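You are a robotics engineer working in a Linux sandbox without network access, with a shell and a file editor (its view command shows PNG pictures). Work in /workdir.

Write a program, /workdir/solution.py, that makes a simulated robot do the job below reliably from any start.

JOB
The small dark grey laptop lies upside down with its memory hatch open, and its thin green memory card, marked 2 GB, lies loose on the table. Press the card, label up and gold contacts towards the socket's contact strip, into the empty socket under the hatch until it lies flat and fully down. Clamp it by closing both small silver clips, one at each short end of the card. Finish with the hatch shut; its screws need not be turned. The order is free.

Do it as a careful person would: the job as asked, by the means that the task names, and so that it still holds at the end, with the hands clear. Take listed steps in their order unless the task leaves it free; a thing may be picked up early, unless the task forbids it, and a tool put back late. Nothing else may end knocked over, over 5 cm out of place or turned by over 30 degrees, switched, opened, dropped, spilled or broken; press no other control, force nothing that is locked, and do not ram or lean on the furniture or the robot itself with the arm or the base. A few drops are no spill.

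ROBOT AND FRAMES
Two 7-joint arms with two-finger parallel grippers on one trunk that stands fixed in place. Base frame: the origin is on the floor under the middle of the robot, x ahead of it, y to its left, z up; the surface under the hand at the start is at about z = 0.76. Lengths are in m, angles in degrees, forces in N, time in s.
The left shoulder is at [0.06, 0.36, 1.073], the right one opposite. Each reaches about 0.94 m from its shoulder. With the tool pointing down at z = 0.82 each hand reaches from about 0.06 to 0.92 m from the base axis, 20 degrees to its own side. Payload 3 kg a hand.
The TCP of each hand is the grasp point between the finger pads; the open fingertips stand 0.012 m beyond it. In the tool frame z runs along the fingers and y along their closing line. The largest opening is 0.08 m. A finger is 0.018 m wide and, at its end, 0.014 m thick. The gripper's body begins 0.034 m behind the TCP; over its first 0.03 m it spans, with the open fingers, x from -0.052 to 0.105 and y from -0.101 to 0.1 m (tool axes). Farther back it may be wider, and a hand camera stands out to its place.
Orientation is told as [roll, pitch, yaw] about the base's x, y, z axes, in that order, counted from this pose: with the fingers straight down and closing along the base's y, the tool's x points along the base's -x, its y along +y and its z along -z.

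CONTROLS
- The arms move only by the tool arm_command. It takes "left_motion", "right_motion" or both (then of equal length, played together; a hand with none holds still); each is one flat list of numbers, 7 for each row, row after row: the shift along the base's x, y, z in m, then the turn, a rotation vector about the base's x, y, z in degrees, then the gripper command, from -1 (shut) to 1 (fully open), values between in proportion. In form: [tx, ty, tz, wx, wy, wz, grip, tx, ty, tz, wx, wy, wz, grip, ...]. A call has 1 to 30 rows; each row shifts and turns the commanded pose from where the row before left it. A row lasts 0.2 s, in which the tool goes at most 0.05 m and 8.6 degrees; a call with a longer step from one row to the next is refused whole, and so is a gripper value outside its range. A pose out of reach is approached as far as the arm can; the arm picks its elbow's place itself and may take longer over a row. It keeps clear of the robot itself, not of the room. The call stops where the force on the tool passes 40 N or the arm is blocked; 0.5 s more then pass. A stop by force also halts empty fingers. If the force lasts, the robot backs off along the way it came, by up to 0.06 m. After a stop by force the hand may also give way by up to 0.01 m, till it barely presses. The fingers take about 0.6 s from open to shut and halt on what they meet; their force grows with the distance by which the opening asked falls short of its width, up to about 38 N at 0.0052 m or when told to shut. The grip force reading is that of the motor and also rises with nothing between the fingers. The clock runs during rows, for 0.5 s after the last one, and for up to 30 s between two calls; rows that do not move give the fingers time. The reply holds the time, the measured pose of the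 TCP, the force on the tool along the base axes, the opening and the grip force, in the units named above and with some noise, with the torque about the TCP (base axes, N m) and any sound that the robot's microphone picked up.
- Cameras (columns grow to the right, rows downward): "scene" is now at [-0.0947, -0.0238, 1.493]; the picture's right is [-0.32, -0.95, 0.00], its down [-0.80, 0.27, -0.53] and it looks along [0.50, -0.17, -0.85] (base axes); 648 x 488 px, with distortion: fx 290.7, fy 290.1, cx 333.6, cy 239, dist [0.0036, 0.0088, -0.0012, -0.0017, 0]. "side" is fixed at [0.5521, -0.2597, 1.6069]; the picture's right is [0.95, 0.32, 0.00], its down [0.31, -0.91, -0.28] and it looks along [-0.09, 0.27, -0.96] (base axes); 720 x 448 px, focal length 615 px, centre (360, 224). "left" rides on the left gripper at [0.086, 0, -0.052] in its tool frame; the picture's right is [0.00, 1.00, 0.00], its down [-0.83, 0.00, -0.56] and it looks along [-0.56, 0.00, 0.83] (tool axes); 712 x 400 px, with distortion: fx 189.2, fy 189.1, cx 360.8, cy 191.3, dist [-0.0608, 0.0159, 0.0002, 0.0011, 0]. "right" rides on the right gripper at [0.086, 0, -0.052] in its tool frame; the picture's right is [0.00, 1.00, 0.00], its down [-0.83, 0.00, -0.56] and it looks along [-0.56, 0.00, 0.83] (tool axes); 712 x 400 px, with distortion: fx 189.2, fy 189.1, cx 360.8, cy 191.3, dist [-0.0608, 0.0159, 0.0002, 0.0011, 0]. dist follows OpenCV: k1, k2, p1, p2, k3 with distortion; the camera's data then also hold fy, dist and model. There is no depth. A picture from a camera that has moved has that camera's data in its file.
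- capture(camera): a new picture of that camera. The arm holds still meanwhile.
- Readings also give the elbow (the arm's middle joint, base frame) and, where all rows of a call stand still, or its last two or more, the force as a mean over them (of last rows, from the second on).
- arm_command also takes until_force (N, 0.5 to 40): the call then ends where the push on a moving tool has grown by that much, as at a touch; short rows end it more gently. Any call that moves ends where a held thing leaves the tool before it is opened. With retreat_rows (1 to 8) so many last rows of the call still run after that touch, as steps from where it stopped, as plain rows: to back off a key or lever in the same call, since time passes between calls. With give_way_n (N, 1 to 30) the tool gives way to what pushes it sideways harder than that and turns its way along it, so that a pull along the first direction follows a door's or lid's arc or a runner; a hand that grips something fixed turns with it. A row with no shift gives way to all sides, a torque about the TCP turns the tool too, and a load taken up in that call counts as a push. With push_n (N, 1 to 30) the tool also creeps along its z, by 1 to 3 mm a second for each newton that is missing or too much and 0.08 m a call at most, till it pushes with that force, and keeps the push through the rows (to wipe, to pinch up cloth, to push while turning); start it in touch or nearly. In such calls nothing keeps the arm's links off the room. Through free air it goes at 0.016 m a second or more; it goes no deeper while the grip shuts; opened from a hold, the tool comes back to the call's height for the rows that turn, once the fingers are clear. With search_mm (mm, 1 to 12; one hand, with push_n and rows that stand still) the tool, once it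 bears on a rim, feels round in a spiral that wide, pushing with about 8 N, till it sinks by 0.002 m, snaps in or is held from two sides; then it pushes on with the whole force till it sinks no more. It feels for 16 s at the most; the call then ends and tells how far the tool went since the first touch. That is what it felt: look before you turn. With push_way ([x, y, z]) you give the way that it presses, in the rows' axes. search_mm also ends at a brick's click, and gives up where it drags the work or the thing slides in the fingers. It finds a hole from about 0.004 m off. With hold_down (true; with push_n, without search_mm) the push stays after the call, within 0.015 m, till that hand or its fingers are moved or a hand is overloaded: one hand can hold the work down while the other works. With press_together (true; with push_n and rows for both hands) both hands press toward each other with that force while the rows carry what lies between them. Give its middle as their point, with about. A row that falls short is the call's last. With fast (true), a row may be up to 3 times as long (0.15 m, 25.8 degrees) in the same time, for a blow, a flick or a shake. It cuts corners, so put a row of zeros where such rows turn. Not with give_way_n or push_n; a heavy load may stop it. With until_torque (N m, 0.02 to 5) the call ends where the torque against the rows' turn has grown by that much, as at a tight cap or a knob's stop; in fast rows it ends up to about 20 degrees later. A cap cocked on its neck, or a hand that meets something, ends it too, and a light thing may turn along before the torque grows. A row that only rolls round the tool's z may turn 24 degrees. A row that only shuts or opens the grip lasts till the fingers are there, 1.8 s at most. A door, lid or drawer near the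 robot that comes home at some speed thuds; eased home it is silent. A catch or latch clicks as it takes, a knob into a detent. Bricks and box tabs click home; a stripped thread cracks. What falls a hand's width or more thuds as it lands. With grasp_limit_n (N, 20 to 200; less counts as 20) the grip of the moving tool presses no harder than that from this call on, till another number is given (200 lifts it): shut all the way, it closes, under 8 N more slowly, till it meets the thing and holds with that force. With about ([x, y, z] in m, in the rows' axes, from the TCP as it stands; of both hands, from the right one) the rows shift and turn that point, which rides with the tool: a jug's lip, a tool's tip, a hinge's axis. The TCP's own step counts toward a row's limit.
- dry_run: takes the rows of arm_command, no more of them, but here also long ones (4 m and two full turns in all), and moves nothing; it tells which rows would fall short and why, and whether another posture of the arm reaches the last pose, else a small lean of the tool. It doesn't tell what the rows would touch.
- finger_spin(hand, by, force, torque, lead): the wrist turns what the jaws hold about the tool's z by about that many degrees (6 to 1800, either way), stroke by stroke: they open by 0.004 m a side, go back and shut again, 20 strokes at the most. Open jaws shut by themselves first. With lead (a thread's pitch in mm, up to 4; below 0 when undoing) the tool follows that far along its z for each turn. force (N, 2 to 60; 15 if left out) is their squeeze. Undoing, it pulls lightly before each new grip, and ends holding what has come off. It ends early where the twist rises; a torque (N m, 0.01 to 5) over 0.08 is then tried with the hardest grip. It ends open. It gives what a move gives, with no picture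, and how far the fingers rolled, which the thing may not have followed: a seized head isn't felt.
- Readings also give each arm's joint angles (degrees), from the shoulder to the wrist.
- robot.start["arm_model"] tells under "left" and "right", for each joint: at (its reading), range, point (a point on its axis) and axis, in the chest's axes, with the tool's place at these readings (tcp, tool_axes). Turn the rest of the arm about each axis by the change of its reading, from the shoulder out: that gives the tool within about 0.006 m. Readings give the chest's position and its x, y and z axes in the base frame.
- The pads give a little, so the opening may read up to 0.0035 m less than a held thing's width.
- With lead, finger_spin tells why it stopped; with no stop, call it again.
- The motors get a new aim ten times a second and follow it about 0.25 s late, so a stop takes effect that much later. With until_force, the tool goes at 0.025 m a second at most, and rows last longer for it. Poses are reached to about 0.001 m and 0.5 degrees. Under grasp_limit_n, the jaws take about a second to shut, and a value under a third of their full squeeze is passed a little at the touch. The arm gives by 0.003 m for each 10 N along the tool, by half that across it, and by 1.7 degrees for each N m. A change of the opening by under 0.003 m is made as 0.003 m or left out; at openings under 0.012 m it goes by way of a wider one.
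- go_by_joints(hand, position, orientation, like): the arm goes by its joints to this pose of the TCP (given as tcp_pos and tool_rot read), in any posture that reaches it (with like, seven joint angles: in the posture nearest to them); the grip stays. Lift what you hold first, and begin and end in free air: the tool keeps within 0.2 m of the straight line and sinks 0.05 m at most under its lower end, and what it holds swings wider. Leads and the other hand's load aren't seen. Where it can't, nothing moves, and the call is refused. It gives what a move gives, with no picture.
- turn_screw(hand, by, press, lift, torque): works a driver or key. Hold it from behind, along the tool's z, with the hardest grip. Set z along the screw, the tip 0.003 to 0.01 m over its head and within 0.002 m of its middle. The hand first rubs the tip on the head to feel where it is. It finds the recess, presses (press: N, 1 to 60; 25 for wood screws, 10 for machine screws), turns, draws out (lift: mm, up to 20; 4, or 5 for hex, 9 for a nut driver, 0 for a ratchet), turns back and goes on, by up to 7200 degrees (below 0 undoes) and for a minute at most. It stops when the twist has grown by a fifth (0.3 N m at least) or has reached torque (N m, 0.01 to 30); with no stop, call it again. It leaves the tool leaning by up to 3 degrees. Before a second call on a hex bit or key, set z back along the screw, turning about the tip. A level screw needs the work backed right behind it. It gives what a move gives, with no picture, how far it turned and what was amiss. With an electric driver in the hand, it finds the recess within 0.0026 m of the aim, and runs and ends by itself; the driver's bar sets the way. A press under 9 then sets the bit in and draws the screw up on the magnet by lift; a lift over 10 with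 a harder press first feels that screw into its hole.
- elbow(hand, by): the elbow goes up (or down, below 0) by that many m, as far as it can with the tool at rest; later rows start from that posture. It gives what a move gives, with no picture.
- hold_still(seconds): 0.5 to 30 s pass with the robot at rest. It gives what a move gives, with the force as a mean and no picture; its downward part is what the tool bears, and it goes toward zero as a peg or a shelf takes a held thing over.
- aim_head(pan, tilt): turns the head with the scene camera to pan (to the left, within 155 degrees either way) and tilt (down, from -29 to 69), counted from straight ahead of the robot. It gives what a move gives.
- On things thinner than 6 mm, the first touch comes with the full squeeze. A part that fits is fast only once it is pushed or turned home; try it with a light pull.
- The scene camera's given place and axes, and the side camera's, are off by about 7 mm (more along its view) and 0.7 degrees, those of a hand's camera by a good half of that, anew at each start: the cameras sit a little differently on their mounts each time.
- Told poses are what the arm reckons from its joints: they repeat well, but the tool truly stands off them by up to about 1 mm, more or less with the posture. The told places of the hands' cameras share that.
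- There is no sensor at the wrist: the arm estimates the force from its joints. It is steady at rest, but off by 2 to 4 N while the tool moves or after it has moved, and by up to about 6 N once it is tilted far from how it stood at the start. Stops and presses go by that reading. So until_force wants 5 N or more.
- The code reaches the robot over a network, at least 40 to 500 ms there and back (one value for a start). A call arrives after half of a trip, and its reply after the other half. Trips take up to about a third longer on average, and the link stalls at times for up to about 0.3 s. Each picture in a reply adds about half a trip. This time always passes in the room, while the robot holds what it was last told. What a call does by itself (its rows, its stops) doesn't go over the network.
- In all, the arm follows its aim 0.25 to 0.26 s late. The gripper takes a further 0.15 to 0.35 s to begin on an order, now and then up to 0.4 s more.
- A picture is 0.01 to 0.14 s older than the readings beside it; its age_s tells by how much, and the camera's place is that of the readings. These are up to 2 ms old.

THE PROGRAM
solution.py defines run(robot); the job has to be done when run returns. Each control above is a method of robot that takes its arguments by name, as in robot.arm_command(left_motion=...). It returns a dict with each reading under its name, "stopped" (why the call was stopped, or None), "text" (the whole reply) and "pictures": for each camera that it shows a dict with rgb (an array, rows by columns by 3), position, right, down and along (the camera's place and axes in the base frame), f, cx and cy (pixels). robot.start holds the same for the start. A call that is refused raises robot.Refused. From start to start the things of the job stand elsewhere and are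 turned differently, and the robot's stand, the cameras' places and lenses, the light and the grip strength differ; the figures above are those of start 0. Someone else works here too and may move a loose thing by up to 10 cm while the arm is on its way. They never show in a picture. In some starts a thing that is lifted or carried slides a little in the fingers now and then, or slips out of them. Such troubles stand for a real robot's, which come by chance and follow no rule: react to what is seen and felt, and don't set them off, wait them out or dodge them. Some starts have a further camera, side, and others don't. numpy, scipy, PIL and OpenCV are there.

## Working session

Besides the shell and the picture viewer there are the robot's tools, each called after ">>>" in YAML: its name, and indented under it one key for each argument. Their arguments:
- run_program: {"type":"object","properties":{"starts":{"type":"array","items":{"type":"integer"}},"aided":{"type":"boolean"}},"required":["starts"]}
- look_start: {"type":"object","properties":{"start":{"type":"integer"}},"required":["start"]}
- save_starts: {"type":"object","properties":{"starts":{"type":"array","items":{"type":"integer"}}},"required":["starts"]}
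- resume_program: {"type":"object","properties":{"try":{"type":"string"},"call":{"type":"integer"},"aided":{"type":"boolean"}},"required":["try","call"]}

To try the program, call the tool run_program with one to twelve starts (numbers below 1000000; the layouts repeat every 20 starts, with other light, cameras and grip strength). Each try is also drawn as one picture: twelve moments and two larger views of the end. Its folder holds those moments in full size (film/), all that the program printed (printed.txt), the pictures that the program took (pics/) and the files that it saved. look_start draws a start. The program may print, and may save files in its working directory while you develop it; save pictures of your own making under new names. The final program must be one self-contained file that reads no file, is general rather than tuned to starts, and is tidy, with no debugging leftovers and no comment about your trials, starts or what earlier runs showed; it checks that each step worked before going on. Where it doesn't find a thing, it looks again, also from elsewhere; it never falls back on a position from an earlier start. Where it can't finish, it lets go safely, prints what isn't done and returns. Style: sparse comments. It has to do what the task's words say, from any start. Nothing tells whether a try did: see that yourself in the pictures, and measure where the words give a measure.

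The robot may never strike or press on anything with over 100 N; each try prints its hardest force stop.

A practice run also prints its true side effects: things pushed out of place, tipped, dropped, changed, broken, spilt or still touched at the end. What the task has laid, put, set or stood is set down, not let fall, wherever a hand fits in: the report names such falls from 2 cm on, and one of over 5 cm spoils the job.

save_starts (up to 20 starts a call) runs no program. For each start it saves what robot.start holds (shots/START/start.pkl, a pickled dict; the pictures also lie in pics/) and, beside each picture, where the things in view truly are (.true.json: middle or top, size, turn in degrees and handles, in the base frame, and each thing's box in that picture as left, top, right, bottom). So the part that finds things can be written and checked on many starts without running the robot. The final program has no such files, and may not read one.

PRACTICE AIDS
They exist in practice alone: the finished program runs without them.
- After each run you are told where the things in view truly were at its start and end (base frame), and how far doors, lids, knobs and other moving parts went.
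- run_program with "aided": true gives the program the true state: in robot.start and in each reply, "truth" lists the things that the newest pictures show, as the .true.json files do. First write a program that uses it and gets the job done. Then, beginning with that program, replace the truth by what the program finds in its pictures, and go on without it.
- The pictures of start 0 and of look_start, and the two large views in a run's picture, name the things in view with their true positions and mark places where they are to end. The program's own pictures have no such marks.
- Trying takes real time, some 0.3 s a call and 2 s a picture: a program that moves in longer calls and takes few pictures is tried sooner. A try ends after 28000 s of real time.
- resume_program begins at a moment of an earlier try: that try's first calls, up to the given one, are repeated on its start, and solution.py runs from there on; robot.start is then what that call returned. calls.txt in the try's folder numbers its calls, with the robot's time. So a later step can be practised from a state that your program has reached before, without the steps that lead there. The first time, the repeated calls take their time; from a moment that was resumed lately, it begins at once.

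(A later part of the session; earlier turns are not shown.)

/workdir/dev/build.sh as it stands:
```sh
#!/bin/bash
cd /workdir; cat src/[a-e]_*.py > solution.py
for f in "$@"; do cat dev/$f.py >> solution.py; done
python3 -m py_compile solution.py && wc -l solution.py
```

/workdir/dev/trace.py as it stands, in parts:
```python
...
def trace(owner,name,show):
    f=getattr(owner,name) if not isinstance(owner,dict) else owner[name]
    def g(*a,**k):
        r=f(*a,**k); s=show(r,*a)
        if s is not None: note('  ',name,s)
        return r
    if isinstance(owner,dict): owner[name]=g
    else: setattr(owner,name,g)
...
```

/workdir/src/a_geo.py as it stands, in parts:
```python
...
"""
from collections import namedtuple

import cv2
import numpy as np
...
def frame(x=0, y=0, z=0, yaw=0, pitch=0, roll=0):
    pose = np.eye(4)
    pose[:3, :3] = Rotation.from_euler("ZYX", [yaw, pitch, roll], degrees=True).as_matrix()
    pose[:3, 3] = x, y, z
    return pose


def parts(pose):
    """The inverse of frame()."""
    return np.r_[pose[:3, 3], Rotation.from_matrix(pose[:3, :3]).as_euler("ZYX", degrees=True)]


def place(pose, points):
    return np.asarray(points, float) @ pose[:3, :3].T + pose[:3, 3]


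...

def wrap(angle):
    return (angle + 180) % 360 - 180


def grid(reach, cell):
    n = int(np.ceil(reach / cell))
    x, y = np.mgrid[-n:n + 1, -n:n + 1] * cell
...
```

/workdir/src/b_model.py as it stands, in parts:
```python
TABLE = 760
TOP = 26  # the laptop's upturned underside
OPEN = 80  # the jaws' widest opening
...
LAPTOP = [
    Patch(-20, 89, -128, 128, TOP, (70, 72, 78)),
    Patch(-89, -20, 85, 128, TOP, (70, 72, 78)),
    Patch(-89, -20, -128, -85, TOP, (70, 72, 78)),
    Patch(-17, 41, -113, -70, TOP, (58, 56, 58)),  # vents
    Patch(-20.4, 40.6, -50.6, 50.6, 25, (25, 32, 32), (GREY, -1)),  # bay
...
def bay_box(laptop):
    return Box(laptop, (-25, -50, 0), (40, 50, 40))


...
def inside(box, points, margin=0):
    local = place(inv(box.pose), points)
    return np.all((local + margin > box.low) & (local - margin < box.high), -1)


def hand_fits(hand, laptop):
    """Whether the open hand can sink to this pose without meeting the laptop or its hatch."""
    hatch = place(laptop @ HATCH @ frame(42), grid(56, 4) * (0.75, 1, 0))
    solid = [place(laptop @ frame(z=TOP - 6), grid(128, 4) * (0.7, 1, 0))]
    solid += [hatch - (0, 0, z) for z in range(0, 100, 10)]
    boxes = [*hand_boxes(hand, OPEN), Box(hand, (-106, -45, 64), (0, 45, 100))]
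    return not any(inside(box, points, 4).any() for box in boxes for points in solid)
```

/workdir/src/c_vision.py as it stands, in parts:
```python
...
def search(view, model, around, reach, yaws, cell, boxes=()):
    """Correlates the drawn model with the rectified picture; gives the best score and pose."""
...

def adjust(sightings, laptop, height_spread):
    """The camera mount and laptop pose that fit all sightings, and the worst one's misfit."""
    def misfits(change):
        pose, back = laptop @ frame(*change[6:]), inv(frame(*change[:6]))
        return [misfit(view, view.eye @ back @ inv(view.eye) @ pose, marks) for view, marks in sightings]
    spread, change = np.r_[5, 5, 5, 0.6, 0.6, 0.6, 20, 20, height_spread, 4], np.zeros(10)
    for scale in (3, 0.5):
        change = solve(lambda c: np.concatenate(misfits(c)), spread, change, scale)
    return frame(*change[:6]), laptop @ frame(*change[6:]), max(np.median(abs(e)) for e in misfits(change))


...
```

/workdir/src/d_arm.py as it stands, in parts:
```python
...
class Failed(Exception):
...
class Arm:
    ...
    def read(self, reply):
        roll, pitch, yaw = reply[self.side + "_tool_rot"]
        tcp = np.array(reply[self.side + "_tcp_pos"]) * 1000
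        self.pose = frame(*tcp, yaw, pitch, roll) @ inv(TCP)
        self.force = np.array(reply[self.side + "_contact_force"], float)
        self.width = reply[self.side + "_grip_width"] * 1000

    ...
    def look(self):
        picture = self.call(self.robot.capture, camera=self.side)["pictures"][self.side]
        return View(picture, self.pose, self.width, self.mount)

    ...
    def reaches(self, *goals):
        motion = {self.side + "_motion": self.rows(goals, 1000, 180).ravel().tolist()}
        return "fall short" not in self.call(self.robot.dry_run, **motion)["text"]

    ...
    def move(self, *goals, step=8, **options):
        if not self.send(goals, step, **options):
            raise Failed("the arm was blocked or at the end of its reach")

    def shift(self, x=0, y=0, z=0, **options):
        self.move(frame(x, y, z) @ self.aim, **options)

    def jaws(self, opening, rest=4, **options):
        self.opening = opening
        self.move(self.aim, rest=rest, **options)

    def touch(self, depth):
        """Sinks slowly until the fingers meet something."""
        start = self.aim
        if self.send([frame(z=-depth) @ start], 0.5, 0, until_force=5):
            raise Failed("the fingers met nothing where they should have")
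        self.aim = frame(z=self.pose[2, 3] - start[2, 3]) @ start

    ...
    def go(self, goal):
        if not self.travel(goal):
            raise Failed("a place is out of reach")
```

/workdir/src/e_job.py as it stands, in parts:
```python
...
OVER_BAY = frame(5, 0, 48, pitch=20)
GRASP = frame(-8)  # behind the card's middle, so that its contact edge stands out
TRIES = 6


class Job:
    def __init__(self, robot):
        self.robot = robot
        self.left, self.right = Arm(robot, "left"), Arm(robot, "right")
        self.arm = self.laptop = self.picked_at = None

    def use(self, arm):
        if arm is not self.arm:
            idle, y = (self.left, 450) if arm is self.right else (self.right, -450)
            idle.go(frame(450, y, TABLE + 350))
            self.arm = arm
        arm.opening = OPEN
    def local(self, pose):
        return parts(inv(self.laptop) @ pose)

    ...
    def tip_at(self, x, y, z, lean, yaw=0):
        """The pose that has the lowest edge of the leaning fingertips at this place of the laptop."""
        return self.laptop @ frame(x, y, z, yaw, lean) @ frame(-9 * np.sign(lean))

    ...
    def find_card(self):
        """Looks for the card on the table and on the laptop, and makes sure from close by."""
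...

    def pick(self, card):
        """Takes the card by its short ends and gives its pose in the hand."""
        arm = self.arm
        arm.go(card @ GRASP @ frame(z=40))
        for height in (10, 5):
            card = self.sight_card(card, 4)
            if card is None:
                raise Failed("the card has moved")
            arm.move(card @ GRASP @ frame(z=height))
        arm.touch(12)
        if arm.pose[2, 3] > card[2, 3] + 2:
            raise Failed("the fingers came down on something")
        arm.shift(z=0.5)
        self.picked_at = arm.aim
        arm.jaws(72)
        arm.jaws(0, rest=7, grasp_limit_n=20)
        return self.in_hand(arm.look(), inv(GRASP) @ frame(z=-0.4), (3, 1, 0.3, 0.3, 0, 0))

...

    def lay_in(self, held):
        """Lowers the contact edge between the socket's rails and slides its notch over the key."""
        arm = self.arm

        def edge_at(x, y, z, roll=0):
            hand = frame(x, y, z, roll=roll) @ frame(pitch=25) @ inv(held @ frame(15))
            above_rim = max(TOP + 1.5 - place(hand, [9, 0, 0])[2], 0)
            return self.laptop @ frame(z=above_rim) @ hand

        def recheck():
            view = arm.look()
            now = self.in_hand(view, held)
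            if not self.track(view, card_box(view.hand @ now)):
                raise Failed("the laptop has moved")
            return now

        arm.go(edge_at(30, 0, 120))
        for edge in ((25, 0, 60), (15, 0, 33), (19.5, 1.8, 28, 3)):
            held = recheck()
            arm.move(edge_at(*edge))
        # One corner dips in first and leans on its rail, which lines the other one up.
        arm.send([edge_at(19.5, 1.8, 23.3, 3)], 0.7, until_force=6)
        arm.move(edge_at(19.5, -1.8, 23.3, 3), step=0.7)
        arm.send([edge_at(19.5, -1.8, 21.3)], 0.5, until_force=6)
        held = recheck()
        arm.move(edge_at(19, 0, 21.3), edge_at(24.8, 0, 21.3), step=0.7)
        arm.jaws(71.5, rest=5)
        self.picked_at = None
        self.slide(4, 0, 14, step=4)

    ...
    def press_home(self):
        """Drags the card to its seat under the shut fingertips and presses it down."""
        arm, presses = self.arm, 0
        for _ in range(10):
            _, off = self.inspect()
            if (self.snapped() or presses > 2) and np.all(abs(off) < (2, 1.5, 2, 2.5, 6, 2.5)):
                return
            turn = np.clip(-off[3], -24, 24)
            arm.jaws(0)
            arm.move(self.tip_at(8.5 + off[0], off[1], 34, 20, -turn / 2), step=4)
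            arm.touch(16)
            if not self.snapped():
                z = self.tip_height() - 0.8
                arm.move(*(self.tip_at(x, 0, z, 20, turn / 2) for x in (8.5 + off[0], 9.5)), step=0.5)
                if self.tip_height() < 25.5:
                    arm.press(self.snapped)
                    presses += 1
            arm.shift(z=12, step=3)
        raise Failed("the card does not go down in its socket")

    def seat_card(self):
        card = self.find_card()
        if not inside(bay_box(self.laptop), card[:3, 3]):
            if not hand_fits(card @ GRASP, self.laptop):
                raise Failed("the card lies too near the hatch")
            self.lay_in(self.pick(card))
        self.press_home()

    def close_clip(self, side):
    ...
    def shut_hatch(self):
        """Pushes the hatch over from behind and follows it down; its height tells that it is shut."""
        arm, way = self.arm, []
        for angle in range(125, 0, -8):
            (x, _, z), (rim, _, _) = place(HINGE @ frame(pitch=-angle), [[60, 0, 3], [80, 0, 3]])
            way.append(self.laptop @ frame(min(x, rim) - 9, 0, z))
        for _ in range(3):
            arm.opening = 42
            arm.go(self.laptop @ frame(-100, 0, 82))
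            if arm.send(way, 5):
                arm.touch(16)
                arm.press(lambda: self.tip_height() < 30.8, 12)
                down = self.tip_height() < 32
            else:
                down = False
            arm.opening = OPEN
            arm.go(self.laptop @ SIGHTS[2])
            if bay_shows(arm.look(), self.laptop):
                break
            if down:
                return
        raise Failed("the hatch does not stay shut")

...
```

View /workdir/dev/a.png

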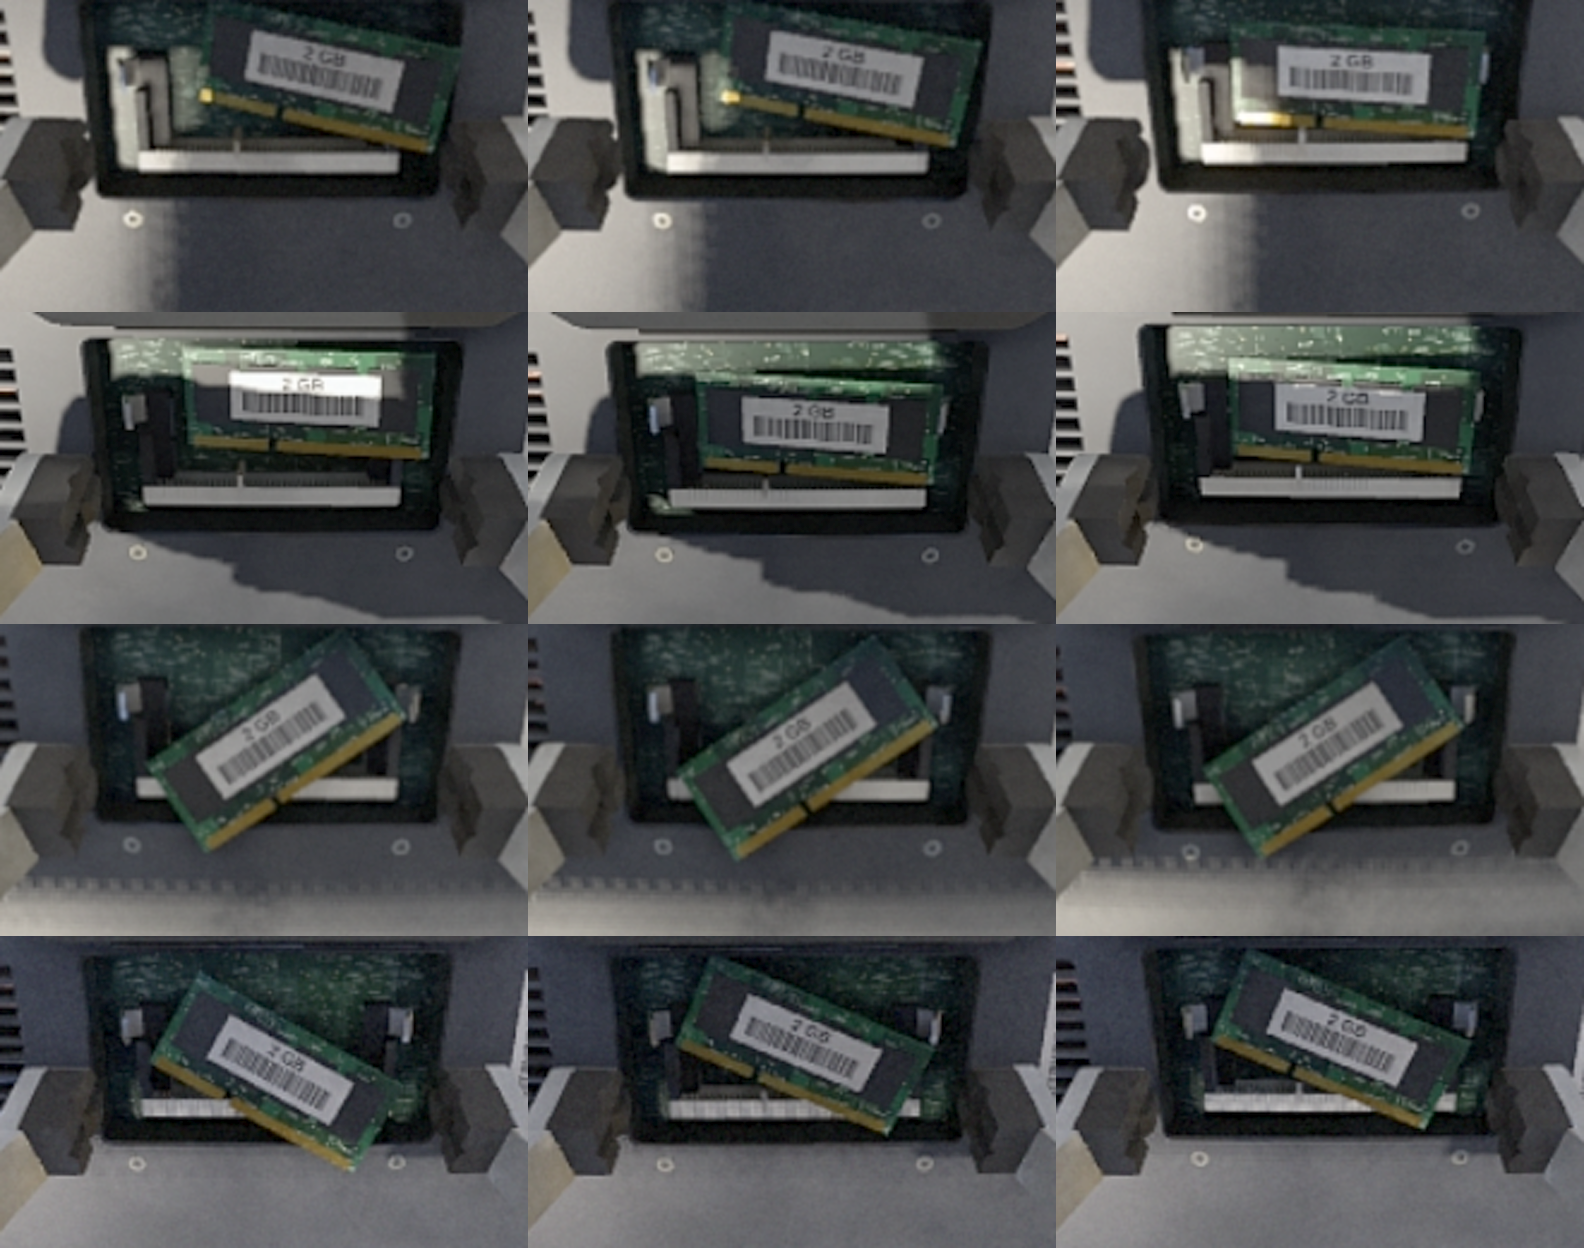

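```bash
cd /workdir && python3 - <<'EOF'
p='src/e_job.py'; s=open(p).read()
s=s.replace('''GRASP = frame(-8)  # behind the card's middle, so that its contact edge stands out
TRIES = 6
''','''GRASP = frame(-8)  # behind the card's middle, so that its contact edge stands out
DETOUR = [(-160, 205), (60, 205), (60, 0)]
LOW = TOP + 12
TRIES = 5
''')
s=s.replace('''        self.arm = self.laptop = self.picked_at = None

    def use(self, arm):
        if arm is not self.arm:
            idle, y = (self.left, 450) if arm is self.right else (self.right, -450)
            idle.go(frame(450, y, TABLE + 350))
''','''        self.arm = self.idle = self.laptop = self.picked_at = None

    def use(self, arm):
        if arm is not self.arm:
            self.idle, y = (self.left, 450) if arm is self.right else (self.right, -450)
            self.idle.go(frame(450, y, TABLE + 350))
''')
s=s.replace('''    def pick(self, card):
''','''    def drag_clear(self, card):
        """Draws the card away from the laptop under the shut fingertips, till the hand fits round it."""
        arm = self.arm
        x, y, z = self.local(card)[:3]
        facing = 90 + 90 * np.sign(x) if abs(x) / 89 > abs(y) / 128 else -90 * np.sign(y)
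        hand = self.tip_at(x, y, z + 4, -15, facing)
        away = place(frame(yaw=parts(hand)[3]), [(-length, 0, 0) for length in range(10, 100, 10)])
        away = [shift for shift in away if hand_fits(frame(*shift) @ card @ GRASP, self.laptop)]
        if not away or not hand_fits(hand, self.laptop):
            raise Failed("the card lies where the hand does not fit")
        arm.opening = 0
        arm.go(frame(z=8) @ hand)
        arm.touch(14)
        arm.shift(*away[0] * 1.2, step=3, push_n=6)
        arm.shift(z=10)
        arm.opening = OPEN

    def pick(self, card):
''')
s=s.replace('''    def lay_in(self, held):
''','''    def carry_low(self):
        """Takes the card round the hatch, so that it cannot fall far; False if there is no sure way."""
        _, laptop = search(self.idle.look(), LAPTOP, self.laptop, 120, range(-30, 31, 6), 3)
        if norm(self.local(laptop)[:3]) > 20:
            return False
        start = self.local(self.arm.aim)
        start[2] = LOW
        for side, skip in product((-1, 1), (2, 1, 0)):
            stops = [start, *((x, side * y, LOW, 0, 0, 0) for x, y in DETOUR[skip:])]
            way = [self.laptop @ frame(*stop) for stop in stops]
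            swept = np.concatenate(np.linspace(stops[:-1], stops[1:], 15))
            if all(hand_fits(self.laptop @ frame(*p), self.laptop) for p in swept) and self.arm.reaches(*way):
                self.arm.move(way[0])
                self.arm.move(*way[1:], step=25)
                return True
        return False

    def lay_in(self, held):
''')
s=s.replace('''        arm.go(edge_at(30, 0, 120))
        for edge in ((25, 0, 60), (15, 0, 33), (19.5, 1.8, 28, 3)):
''','''        if not self.carry_low():
            arm.go(edge_at(30, 0, 120))
        for edge in ((40, 0, 34), (15, 0, 33), (19.5, 1.8, 28, 3)):
''')
s=s.replace('''        card = self.find_card()
        if not inside(bay_box(self.laptop), card[:3, 3]):
            if not hand_fits(card @ GRASP, self.laptop):
                raise Failed("the card lies too near the hatch")
            self.lay_in(self.pick(card))
        self.press_home()
''','''        for _ in range(3):
            card = self.find_card()
            if inside(bay_box(self.laptop), card[:3, 3]):
                return self.press_home()
            if hand_fits(card @ GRASP, self.laptop):
                self.lay_in(self.pick(card))
                return self.press_home()
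            self.drag_clear(card)
        raise Failed("the card lies too near the laptop")
''')
s=s.replace("        for _ in range(10):\n            _, off","        for _ in range(5):\n            _, off")
open(p,'w').write(s)
p='src/a_geo.py'; s=open(p).read()
s=s.replace("from collections import namedtuple\n","from collections import namedtuple\nfrom itertools import product\n").replace("\n\n\n\n\ndef wrap","\n\n\ndef wrap")
open(p,'w').write(s)
p='src/c_vision.py'; s=open(p).read()
s=s.replace("\n\n\n\n\ndef adjust","\n\n\ndef adjust")
open(p,'w').write(s)
EOF
cat > dev/inj.py <<'EOF'


# ---- development: injected troubles ----
import os
START=int(os.getcwd().split('start')[-1]); KIND,K=START//100,START%100
_carry=Job.carry_low; DONE=[]
def carry(self):
    arm=self.arm
    if KIND==4 and not DONE:
        DONE.append(1)
        L=self.laptop; f=lambda x,y,p=0,z=LOW:L@frame(x,y,z,pitch=p)
        A,B,C=f(-160,-205),f(60,-205),f(60,0)
        way=[[f(-164,-60)],[A,f(-40,-205)],[A,B,f(60,-165)],[A,B,f(60,-135)],[A,B,f(60,-90)],[A,B,C],[A,B,C,f(19,0,25,44)],[A,B,C,f(-6,0,25,43)]][K%8]
        arm.shift(z=LOW); arm.move(*way,step=25); arm.jaws(72); arm.jaws(0); arm.look()
        raise Failed('injected')
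    return _carry(self)
Job.carry_low=carry
trace(Job,'carry_low',lambda r,*_:r)
EOF
dev/build.sh trace inj
```

```text
812 solution.py
```

>>> run_program:
  starts: [408,409,410,411,412,413,414,415]
  aided: true

```text
start 408: the program ran to its end; ended at 228 s after 136 calls; force stops 0; side effects: none; picture: runs/036_start408/film.png
truly, at the start (base frame, m): small laptop middle [0.52, 0.05, 0.773], turned 90.0 degrees; left memory clip middle [0.522, 0.011, 0.782], turned to 65.0 degrees (shut 0.0, open 65.0); right memory clip middle [0.522, 0.09, 0.782], turned to 65.0 degrees (shut 0.0, open 65.0); memory hatch middle [0.475, 0.05, 0.825], turned to 118.2 degrees (shut 0.0, open 120.0); kitchen scale middle [0.42, 0.33, 0.769], turned -90.0 degrees; drinking glass middle [0.63, 0.51, 0.815], turned 90.0 degrees; kitchen scale tare button middle [0.334, 0.275, 0.779], slid to -0.0 (shut 0.0, open 0.002); pliers middle [0.747, -0.067, 0.768], turned 100.0 degrees; water beaker middle [0.76, 0.52, 0.825], turned 90.0 degrees; spray bottle trigger middle [0.948, -0.181, 0.985], turned to -0.0 degrees (shut 0.0, open 20.0); memory module middle [0.36, 0.1, 0.762], turned 90.0 degrees; spray bottle middle [0.93, -0.15, 0.895], turned 120.0 degrees; microfibre cloth middle [0.849, 0.251, 0.763], its own corners [[1.026, 0.094, 0.763], [1.005, 0.417, 0.764], [0.682, 0.402, 0.763], [0.703, 0.08, 0.765]], 100% lying open
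truly, at the end (base frame, m): small laptop middle [0.52, 0.049, 0.773], turned 90.0 degrees; memory hatch middle [0.538, 0.049, 0.788], turned to 1.1 degrees (shut 0.0, open 120.0); left hatch screw middle [0.567, 0.009, 0.791], turned to 0.0 degrees (shut 0.0, open 1440.0); memory module middle [0.53, 0.049, 0.782], turned 90.0 degrees; right hatch screw middle [0.567, 0.089, 0.791], turned to 0.0 degrees (shut 0.0, open 1440.0); pliers middle [0.747, -0.067, 0.768], turned 100.0 degrees; kitchen scale tare button middle [0.334, 0.275, 0.779], slid to -0.0 (shut 0.0, open 0.002); kitchen scale middle [0.42, 0.33, 0.769], turned -90.0 degrees; spray bottle trigger middle [0.948, -0.181, 0.985], turned to -0.0 degrees (shut 0.0, open 20.0); spray bottle middle [0.93, -0.15, 0.895], turned 120.0 degrees
truly, parts that move: left memory clip turns from 0 (shut) to 65 (open) degrees: 65 at the start, -0 to 65 on the way, -0 at the end; right memory clip turns from 0 (shut) to 65 (open) degrees: 65 at the start, -0 to 65 on the way, 0 at the end; memory hatch turns from 0 (shut) to 120 (open) degrees: 118.2 at the start, 1.1 to 118.9 on the way, 1.1 at the end; kitchen scale tare button slides from 0 (shut) to 2 (open) mm: -0 at the start, -0 to -0 on the way, -0 at the end; spray bottle trigger turns from 0 (shut) to 20 (open) degrees: -0 at the start, -0 to -0 on the way, -0 at the end; left hatch screw turns from 0 (shut) to 1440 (open) degrees: -0 at the start, -0 to -0 on the way, 0 at the end; right hatch screw turns from 0 (shut) to 1440 (open) degrees: -0 at the start, -0 to -0 on the way, 0 at the end

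start 409: the program ran to its end; ended at 302 s after 161 calls; force stops 0; side effects: none; picture: runs/036_start409/film.png
truly, at the start (base frame, m): small laptop middle [0.57, 0.05, 0.773], turned 90.0 degrees; memory hatch middle [0.525, 0.05, 0.825], turned to 118.2 degrees (shut 0.0, open 120.0); kitchen scale middle [0.47, 0.33, 0.769], turned -90.0 degrees; drinking glass middle [0.68, 0.51, 0.815], turned 90.0 degrees; kitchen scale tare button middle [0.384, 0.275, 0.779], slid to -0.0 (shut 0.0, open 0.002); memory module middle [0.41, 0.1, 0.762], turned 90.0 degrees; water beaker middle [0.81, 0.52, 0.825], turned 90.0 degrees; pliers middle [0.797, -0.068, 0.768], turned 100.0 degrees
truly, at the end (base frame, m): small laptop middle [0.571, 0.05, 0.773], turned 90.0 degrees; memory hatch middle [0.588, 0.05, 0.788], turned to 1.1 degrees (shut 0.0, open 120.0); left hatch screw middle [0.617, 0.01, 0.791], turned to 0.0 degrees (shut 0.0, open 1440.0); memory module middle [0.581, 0.05, 0.782], turned 90.0 degrees; right hatch screw middle [0.617, 0.09, 0.791], turned to 0.0 degrees (shut 0.0, open 1440.0); pliers middle [0.797, -0.068, 0.768], turned 100.0 degrees; kitchen scale tare button middle [0.384, 0.275, 0.779], slid to -0.0 (shut 0.0, open 0.002); kitchen scale middle [0.47, 0.33, 0.769], turned -90.0 degrees
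truly, parts that move: memory hatch turns from 0 (shut) to 120 (open) degrees: 118.2 at the start, 1.1 to 119.3 on the way, 1.1 at the end; kitchen scale tare button slides from 0 (shut) to 2 (open) mm: -0 at the start, -0 to -0 on the way, -0 at the end; left memory clip turns from 0 (shut) to 65 (open) degrees: 65 at the start, -0 to 65 on the way, -0 at the end; right memory clip turns from 0 (shut) to 65 (open) degrees: 65 at the start, -0 to 65 on the way, 0 at the end; left hatch screw turns from 0 (shut) to 1440 (open) degrees: -0 at the start, -0 to -0 on the way, 0 at the end; right hatch screw turns from 0 (shut) to 1440 (open) degrees: -0 at the start, -0 to -0 on the way, 0 at the end; spray bottle trigger turns from 0 (shut) to 20 (open) degrees: -0 at the start, -0 to -0 on the way, -0 at the end

start 410: the program ran to its end; ended at 205 s after 157 calls; force stops 0; side effects: none; picture: runs/036_start410/film.png
truly, at the start (base frame, m): small laptop middle [0.57, 0.05, 0.773], turned 90.0 degrees; memory hatch middle [0.525, 0.05, 0.825], turned to 118.2 degrees (shut 0.0, open 120.0); kitchen scale tare button middle [0.384, 0.275, 0.779], slid to -0.0 (shut 0.0, open 0.002); kitchen scale middle [0.47, 0.33, 0.769], turned -90.0 degrees; memory module middle [0.41, 0.1, 0.762], turned 90.0 degrees; spray bottle trigger middle [0.998, -0.181, 0.985], turned to -0.0 degrees (shut 0.0, open 20.0); pliers middle [0.797, -0.067, 0.768], turned 100.0 degrees; spray bottle middle [0.98, -0.15, 0.895], turned 120.0 degrees; drinking glass middle [0.68, 0.51, 0.815], turned 90.0 degrees
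truly, at the end (base frame, m): small laptop middle [0.57, 0.05, 0.773], turned 90.0 degrees; memory hatch middle [0.525, 0.05, 0.825], turned to 118.2 degrees (shut 0.0, open 120.0); memory module middle [0.642, -0.132, 0.762], turned 90.0 degrees; pliers middle [0.797, -0.067, 0.768], turned 100.0 degrees; kitchen scale tare button middle [0.384, 0.275, 0.779], slid to -0.0 (shut 0.0, open 0.002); kitchen scale middle [0.47, 0.33, 0.769], turned -90.0 degrees
truly, parts that move: memory hatch turns from 0 (shut) to 120 (open) degrees: 118.2 at the start, 118.2 to 118.2 on the way, 118.2 at the end; kitchen scale tare button slides from 0 (shut) to 2 (open) mm: -0 at the start, -0 to -0 on the way, -0 at the end; spray bottle trigger turns from 0 (shut) to 20 (open) degrees: -0 at the start, -0 to -0 on the way, -0 at the end; left memory clip turns from 0 (shut) to 65 (open) degrees: 65 at the start, 65 to 65 on the way, 65 at the end; right memory clip turns from 0 (shut) to 65 (open) degrees: 65 at the start, 65 to 65 on the way, 65 at the end; left hatch screw turns from 0 (shut) to 1440 (open) degrees: -0 at the start, -0 to -0 on the way, -0 at the end; right hatch screw turns from 0 (shut) to 1440 (open) degrees: -0 at the start, -0 to -0 on the way, 0 at the end
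Not done: seat the card, close the clips, shut the hatch (the card was not found).

start 411: the program ran to its end; ended at 325 s after 184 calls; force stops 0; side effects: none; picture: runs/036_start411/film.png
truly, at the start (base frame, m): small laptop middle [0.47, -0.05, 0.773], turned 90.0 degrees; left memory clip middle [0.472, -0.09, 0.782], turned to 65.0 degrees (shut 0.0, open 65.0); right memory clip middle [0.472, -0.01, 0.782], turned to 65.0 degrees (shut 0.0, open 65.0); memory hatch middle [0.425, -0.05, 0.825], turned to 118.2 degrees (shut 0.0, open 120.0); drinking glass middle [0.58, 0.41, 0.815], turned 90.0 degrees; kitchen scale middle [0.37, 0.23, 0.769], turned -90.0 degrees; pliers middle [0.697, -0.168, 0.768], turned 100.0 degrees; water beaker middle [0.71, 0.42, 0.825], turned 90.0 degrees; microfibre cloth middle [0.799, 0.151, 0.763], its own corners [[0.976, -0.007, 0.763], [0.955, 0.316, 0.764], [0.633, 0.302, 0.763], [0.653, -0.02, 0.765]], 100% lying open; kitchen scale tare button middle [0.284, 0.175, 0.779], slid to -0.0 (shut 0.0, open 0.002); spray bottle middle [0.88, -0.25, 0.895], turned 120.0 degrees; memory module middle [0.31, 0.0, 0.762], turned 90.0 degrees
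truly, at the end (base frame, m): small laptop middle [0.47, -0.05, 0.773], turned 90.0 degrees; memory hatch middle [0.488, -0.05, 0.788], turned to 1.1 degrees (shut 0.0, open 120.0); memory module middle [0.48, -0.05, 0.782], turned 90.0 degrees; drinking glass middle [0.58, 0.41, 0.815], turned 90.0 degrees; pliers middle [0.697, -0.168, 0.768], turned 100.0 degrees; kitchen scale middle [0.37, 0.23, 0.769], turned -90.0 degrees; parts bin middle [0.55, 0.63, 0.797], turned 160.0 degrees; microfibre cloth middle [0.799, 0.151, 0.763], its own corners [[0.976, -0.007, 0.763], [0.955, 0.316, 0.764], [0.633, 0.302, 0.763], [0.653, -0.02, 0.765]], 100% lying open; water beaker middle [0.71, 0.42, 0.825], turned 90.0 degrees; kitchen scale tare button middle [0.284, 0.175, 0.779], slid to -0.0 (shut 0.0, open 0.002)
truly, parts that move: left memory clip turns from 0 (shut) to 65 (open) degrees: 65 at the start, -0 to 65 on the way, -0 at the end; right memory clip turns from 0 (shut) to 65 (open) degrees: 65 at the start, -0 to 65 on the way, -0 at the end; memory hatch turns from 0 (shut) to 120 (open) degrees: 118.2 at the start, 1.1 to 119.6 on the way, 1.1 at the end; kitchen scale tare button slides from 0 (shut) to 2 (open) mm: -0 at the start, -0 to -0 on the way, -0 at the end; left hatch screw turns from 0 (shut) to 1440 (open) degrees: -0 at the start, -0 to -0 on the way, 0 at the end; right hatch screw turns from 0 (shut) to 1440 (open) degrees: -0 at the start, -0 to -0 on the way, 0 at the end

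start 412: the program ran to its end; ended at 244 s after 136 calls; force stops 0; side effects: none; picture: runs/036_start412/film.png
truly, at the start (base frame, m): small laptop middle [0.47, -0.1, 0.773], turned 90.0 degrees; left memory clip middle [0.472, -0.139, 0.782], turned to 65.0 degrees (shut 0.0, open 65.0); right memory clip middle [0.472, -0.06, 0.782], turned to 65.0 degrees (shut 0.0, open 65.0); memory hatch middle [0.425, -0.1, 0.825], turned to 118.2 degrees (shut 0.0, open 120.0); microfibre cloth middle [0.799, 0.101, 0.763], its own corners [[0.976, -0.056, 0.763], [0.955, 0.267, 0.764], [0.632, 0.252, 0.763], [0.653, -0.07, 0.765]], 100% lying open; drinking glass middle [0.58, 0.36, 0.815], turned 90.0 degrees; water beaker middle [0.71, 0.37, 0.825], turned 90.0 degrees; kitchen scale middle [0.37, 0.18, 0.769], turned -90.0 degrees; memory module middle [0.31, -0.05, 0.762], turned 90.0 degrees; pliers middle [0.697, -0.217, 0.768], turned 100.0 degrees; kitchen scale tare button middle [0.284, 0.125, 0.779], slid to -0.0 (shut 0.0, open 0.002)
truly, at the end (base frame, m): small laptop middle [0.47, -0.101, 0.773], turned 90.0 degrees; memory hatch middle [0.488, -0.101, 0.788], turned to 1.1 degrees (shut 0.0, open 120.0); memory module middle [0.48, -0.101, 0.782], turned 89.0 degrees; drinking glass middle [0.58, 0.36, 0.815], turned 90.0 degrees; kitchen scale middle [0.37, 0.18, 0.769], turned -90.0 degrees; parts bin middle [0.55, 0.58, 0.797], turned 160.0 degrees; kitchen scale tare button middle [0.284, 0.125, 0.779], slid to -0.0 (shut 0.0, open 0.002); pliers middle [0.697, -0.217, 0.768], turned 100.0 degrees; microfibre cloth middle [0.799, 0.101, 0.763], its own corners [[0.976, -0.056, 0.763], [0.955, 0.267, 0.764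], [0.632, 0.252, 0.763], [0.653, -0.07, 0.765]], 100% lying open; water beaker middle [0.71, 0.37, 0.825], turned 90.0 degrees
truly, parts that move: left memory clip turns from 0 (shut) to 65 (open) degrees: 65 at the start, -0 to 65 on the way, -0 at the end; right memory clip turns from 0 (shut) to 65 (open) degrees: 65 at the start, -0 to 65 on the way, -0 at the end; memory hatch turns from 0 (shut) to 120 (open) degrees: 118.2 at the start, 1.1 to 118.9 on the way, 1.1 at the end; kitchen scale tare button slides from 0 (shut) to 2 (open) mm: -0 at the start, -0 to -0 on the way, -0 at the end; left hatch screw turns from 0 (shut) to 1440 (open) degrees: -0 at the start, -0 to -0 on the way, 0 at the end; spray bottle trigger turns from 0 (shut) to 20 (open) degrees: -0 at the start, -0 to -0 on the way, -0 at the end; right hatch screw turns from 0 (shut) to 1440 (open) degrees: -0 at the start, -0 to -0 on the way, 0 at the end

start 413: the program ran to its end; ended at 231 s after 134 calls; force stops 0; side effects: none; picture: runs/036_start413/film.png
truly, at the start (base frame, m): small laptop middle [0.47, 0.05, 0.773], turned 90.0 degrees; left memory clip middle [0.472, 0.01, 0.782], turned to 65.0 degrees (shut 0.0, open 65.0); right memory clip middle [0.472, 0.09, 0.782], turned to 65.0 degrees (shut 0.0, open 65.0); memory hatch middle [0.425, 0.05, 0.825], turned to 118.2 degrees (shut 0.0, open 120.0); drinking glass middle [0.58, 0.51, 0.815], turned 90.0 degrees; kitchen scale middle [0.37, 0.33, 0.769], turned -90.0 degrees; water beaker middle [0.71, 0.52, 0.825], turned 90.0 degrees; kitchen scale tare button middle [0.284, 0.275, 0.779], slid to -0.0 (shut 0.0, open 0.002); spray bottle trigger middle [0.898, -0.182, 0.985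], turned to -0.0 degrees (shut 0.0, open 20.0); microfibre cloth middle [0.799, 0.251, 0.763], its own corners [[0.976, 0.093, 0.763], [0.955, 0.416, 0.764], [0.633, 0.402, 0.763], [0.653, 0.08, 0.765]], 100% lying open; pliers middle [0.697, -0.068, 0.768], turned 100.0 degrees; parts bin middle [0.55, 0.73, 0.797], turned 160.0 degrees; spray bottle middle [0.88, -0.15, 0.895], turned 120.0 degrees; memory module middle [0.31, 0.1, 0.762], turned 90.0 degrees
truly, at the end (base frame, m): small laptop middle [0.47, 0.049, 0.773], turned 90.0 degrees; memory hatch middle [0.488, 0.049, 0.788], turned to 1.1 degrees (shut 0.0, open 120.0); left hatch screw middle [0.517, 0.009, 0.791], turned to 0.0 degrees (shut 0.0, open 1440.0); right hatch screw middle [0.517, 0.089, 0.791], turned to 0.0 degrees (shut 0.0, open 1440.0); memory module middle [0.48, 0.049, 0.782], turned 90.0 degrees; pliers middle [0.697, -0.068, 0.768], turned 100.0 degrees; spray bottle trigger middle [0.898, -0.182, 0.985], turned to -0.0 degrees (shut 0.0, open 20.0); spray bottle middle [0.88, -0.15, 0.895], turned 120.0 degrees; microfibre cloth middle [0.799, 0.251, 0.763], its own corners [[0.976, 0.093, 0.763], [0.955, 0.416, 0.764], [0.633, 0.402, 0.763], [0.653, 0.08, 0.765]], 100% lying open
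truly, parts that move: left memory clip turns from 0 (shut) to 65 (open) degrees: 65 at the start, -0 to 65 on the way, -0 at the end; right memory clip turns from 0 (shut) to 65 (open) degrees: 65 at the start, 0.2 to 65 on the way, 0.2 at the end; memory hatch turns from 0 (shut) to 120 (open) degrees: 118.2 at the start, 1.1 to 118.9 on the way, 1.1 at the end; kitchen scale tare button slides from 0 (shut) to 2 (open) mm: -0 at the start, -0 to -0 on the way, -0 at the end; spray bottle trigger turns from 0 (shut) to 20 (open) degrees: -0 at the start, -0 to -0 on the way, -0 at the end; right hatch screw turns from 0 (shut) to 1440 (open) degrees: -0 at the start, -0 to -0 on the way, 0 at the end; left hatch screw turns from 0 (shut) to 1440 (open) degrees: -0 at the start, -0 to -0 on the way, 0 at the end

start 414: the program ran to its end; ended at 285 s after 153 calls; force stops 0; side effects: none; picture: runs/036_start414/film.png
truly, at the start (base frame, m): small laptop middle [0.47, 0.05, 0.773], turned 90.0 degrees; left memory clip middle [0.472, 0.011, 0.782], turned to 65.0 degrees (shut 0.0, open 65.0); right memory clip middle [0.472, 0.09, 0.782], turned to 65.0 degrees (shut 0.0, open 65.0); memory hatch middle [0.425, 0.05, 0.825], turned to 118.2 degrees (shut 0.0, open 120.0); spray bottle trigger middle [0.898, -0.181, 0.985], turned to -0.0 degrees (shut 0.0, open 20.0); pliers middle [0.697, -0.067, 0.768], turned 100.0 degrees; spray bottle middle [0.88, -0.15, 0.895], turned 120.0 degrees; kitchen scale middle [0.37, 0.33, 0.769], turned -90.0 degrees; drinking glass middle [0.58, 0.51, 0.815], turned 90.0 degrees; kitchen scale tare button middle [0.284, 0.275, 0.779], slid to -0.0 (shut 0.0, open 0.002); water beaker middle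 [0.71, 0.52, 0.825], turned 90.0 degrees; memory module middle [0.31, 0.1, 0.762], turned 90.0 degrees; microfibre cloth middle [0.799, 0.251, 0.763], its own corners [[0.976, 0.094, 0.763], [0.955, 0.417, 0.764], [0.632, 0.402, 0.763], [0.653, 0.08, 0.765]], 100% lying open
truly, at the end (base frame, m): small laptop middle [0.47, 0.05, 0.773], turned 90.0 degrees; memory hatch middle [0.488, 0.05, 0.788], turned to 1.1 degrees (shut 0.0, open 120.0); left hatch screw middle [0.517, 0.01, 0.791], turned to 0.0 degrees (shut 0.0, open 1440.0); right hatch screw middle [0.517, 0.09, 0.791], turned to 0.0 degrees (shut 0.0, open 1440.0); memory module middle [0.48, 0.05, 0.782], turned 90.0 degrees; pliers middle [0.697, -0.067, 0.768], turned 100.0 degrees; spray bottle trigger middle [0.898, -0.181, 0.985], turned to -0.0 degrees (shut 0.0, open 20.0); spray bottle middle [0.88, -0.15, 0.895], turned 120.0 degrees; microfibre cloth middle [0.799, 0.251, 0.763], its own corners [[0.976, 0.094, 0.763], [0.955, 0.417, 0.764], [0.632, 0.402, 0.763], [0.653, 0.08, 0.765]], 100% lying open
truly, parts that move: left memory clip turns from 0 (shut) to 65 (open) degrees: 65 at the start, -0 to 65 on the way, -0 at the end; right memory clip turns from 0 (shut) to 65 (open) degrees: 65 at the start, -0 to 65 on the way, -0 at the end; memory hatch turns from 0 (shut) to 120 (open) degrees: 118.2 at the start, 1.1 to 119 on the way, 1.1 at the end; spray bottle trigger turns from 0 (shut) to 20 (open) degrees: -0 at the start, -0 to -0 on the way, -0 at the end; kitchen scale tare button slides from 0 (shut) to 2 (open) mm: -0 at the start, -0 to -0 on the way, -0 at the end; left hatch screw turns from 0 (shut) to 1440 (open) degrees: -0 at the start, -0 to -0 on the way,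 0 at the end; right hatch screw turns from 0 (shut) to 1440 (open) degrees: -0 at the start, -0 to -0 on the way, 0 at the end

start 415: the program ran to its end; ended at 234 s after 178 calls; force stops 0; side effects: memory old tipped; picture: runs/036_start415/film.png
truly, at the start (base frame, m): small laptop middle [0.47, 0.05, 0.773], turned 90.0 degrees; left memory clip middle [0.472, 0.011, 0.782], turned to 65.0 degrees (shut 0.0, open 65.0); right memory clip middle [0.472, 0.09, 0.782], turned to 65.0 degrees (shut 0.0, open 65.0); memory hatch middle [0.425, 0.05, 0.825], turned to 118.2 degrees (shut 0.0, open 120.0); drinking glass middle [0.58, 0.51, 0.815], turned 90.0 degrees; kitchen scale middle [0.37, 0.33, 0.769], turned -90.0 degrees; spray bottle trigger middle [0.898, -0.181, 0.985], turned to -0.0 degrees (shut 0.0, open 20.0); water beaker middle [0.71, 0.52, 0.825], turned 90.0 degrees; pliers middle [0.697, -0.067, 0.768], turned 100.0 degrees; spray bottle middle [0.88, -0.15, 0.895], turned 120.0 degrees; kitchen scale tare button middle [0.284, 0.275, 0.779], slid to -0.0 (shut 0.0, open 0.002); microfibre cloth middle [0.799, 0.251, 0.763], its own corners [[0.976, 0.094, 0.763], [0.955, 0.417, 0.764], [0.632, 0.402, 0.763], [0.653, 0.08, 0.765]], 100% lying open; memory module middle [0.31, 0.1, 0.762], turned 90.0 degrees; parts bin middle [0.55, 0.73, 0.797], turned 160.0 degrees
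truly, at the end (base frame, m): small laptop middle [0.47, 0.05, 0.773], turned 90.0 degrees; memory hatch middle [0.425, 0.05, 0.825], turned to 118.3 degrees (shut 0.0, open 120.0); memory module middle [0.454, 0.051, 0.787], turned 90.0 degrees; pliers middle [0.697, -0.067, 0.768], turned 100.0 degrees; spray bottle trigger middle [0.898, -0.181, 0.985], turned to -0.0 degrees (shut 0.0, open 20.0); spray bottle middle [0.88, -0.15, 0.895], turned 120.0 degrees; microfibre cloth middle [0.799, 0.251, 0.763], its own corners [[0.976, 0.094, 0.763], [0.955, 0.417, 0.764], [0.632, 0.402, 0.763], [0.653, 0.08, 0.765]], 100% lying open
truly, parts that move: left memory clip turns from 0 (shut) to 65 (open) degrees: 65 at the start, 65 to 65 on the way, 65 at the end; right memory clip turns from 0 (shut) to 65 (open) degrees: 65 at the start, 65 to 65 on the way, 65 at the end; memory hatch turns from 0 (shut) to 120 (open) degrees: 118.2 at the start, 118.2 to 118.3 on the way, 118.3 at the end; spray bottle trigger turns from 0 (shut) to 20 (open) degrees: -0 at the start, -0 to -0 on the way, -0 at the end; kitchen scale tare button slides from 0 (shut) to 2 (open) mm: -0 at the start, -0 to -0 on the way, -0 at the end; left hatch screw turns from 0 (shut) to 1440 (open) degrees: -0 at the start, -0 to -0 on the way, 0 at the end; right hatch screw turns from 0 (shut) to 1440 (open) degrees: -0 at the start, -0 to -0 on the way, 0 at the end
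Not done: seat the card, close the clips, shut the hatch (the card was not found).
```

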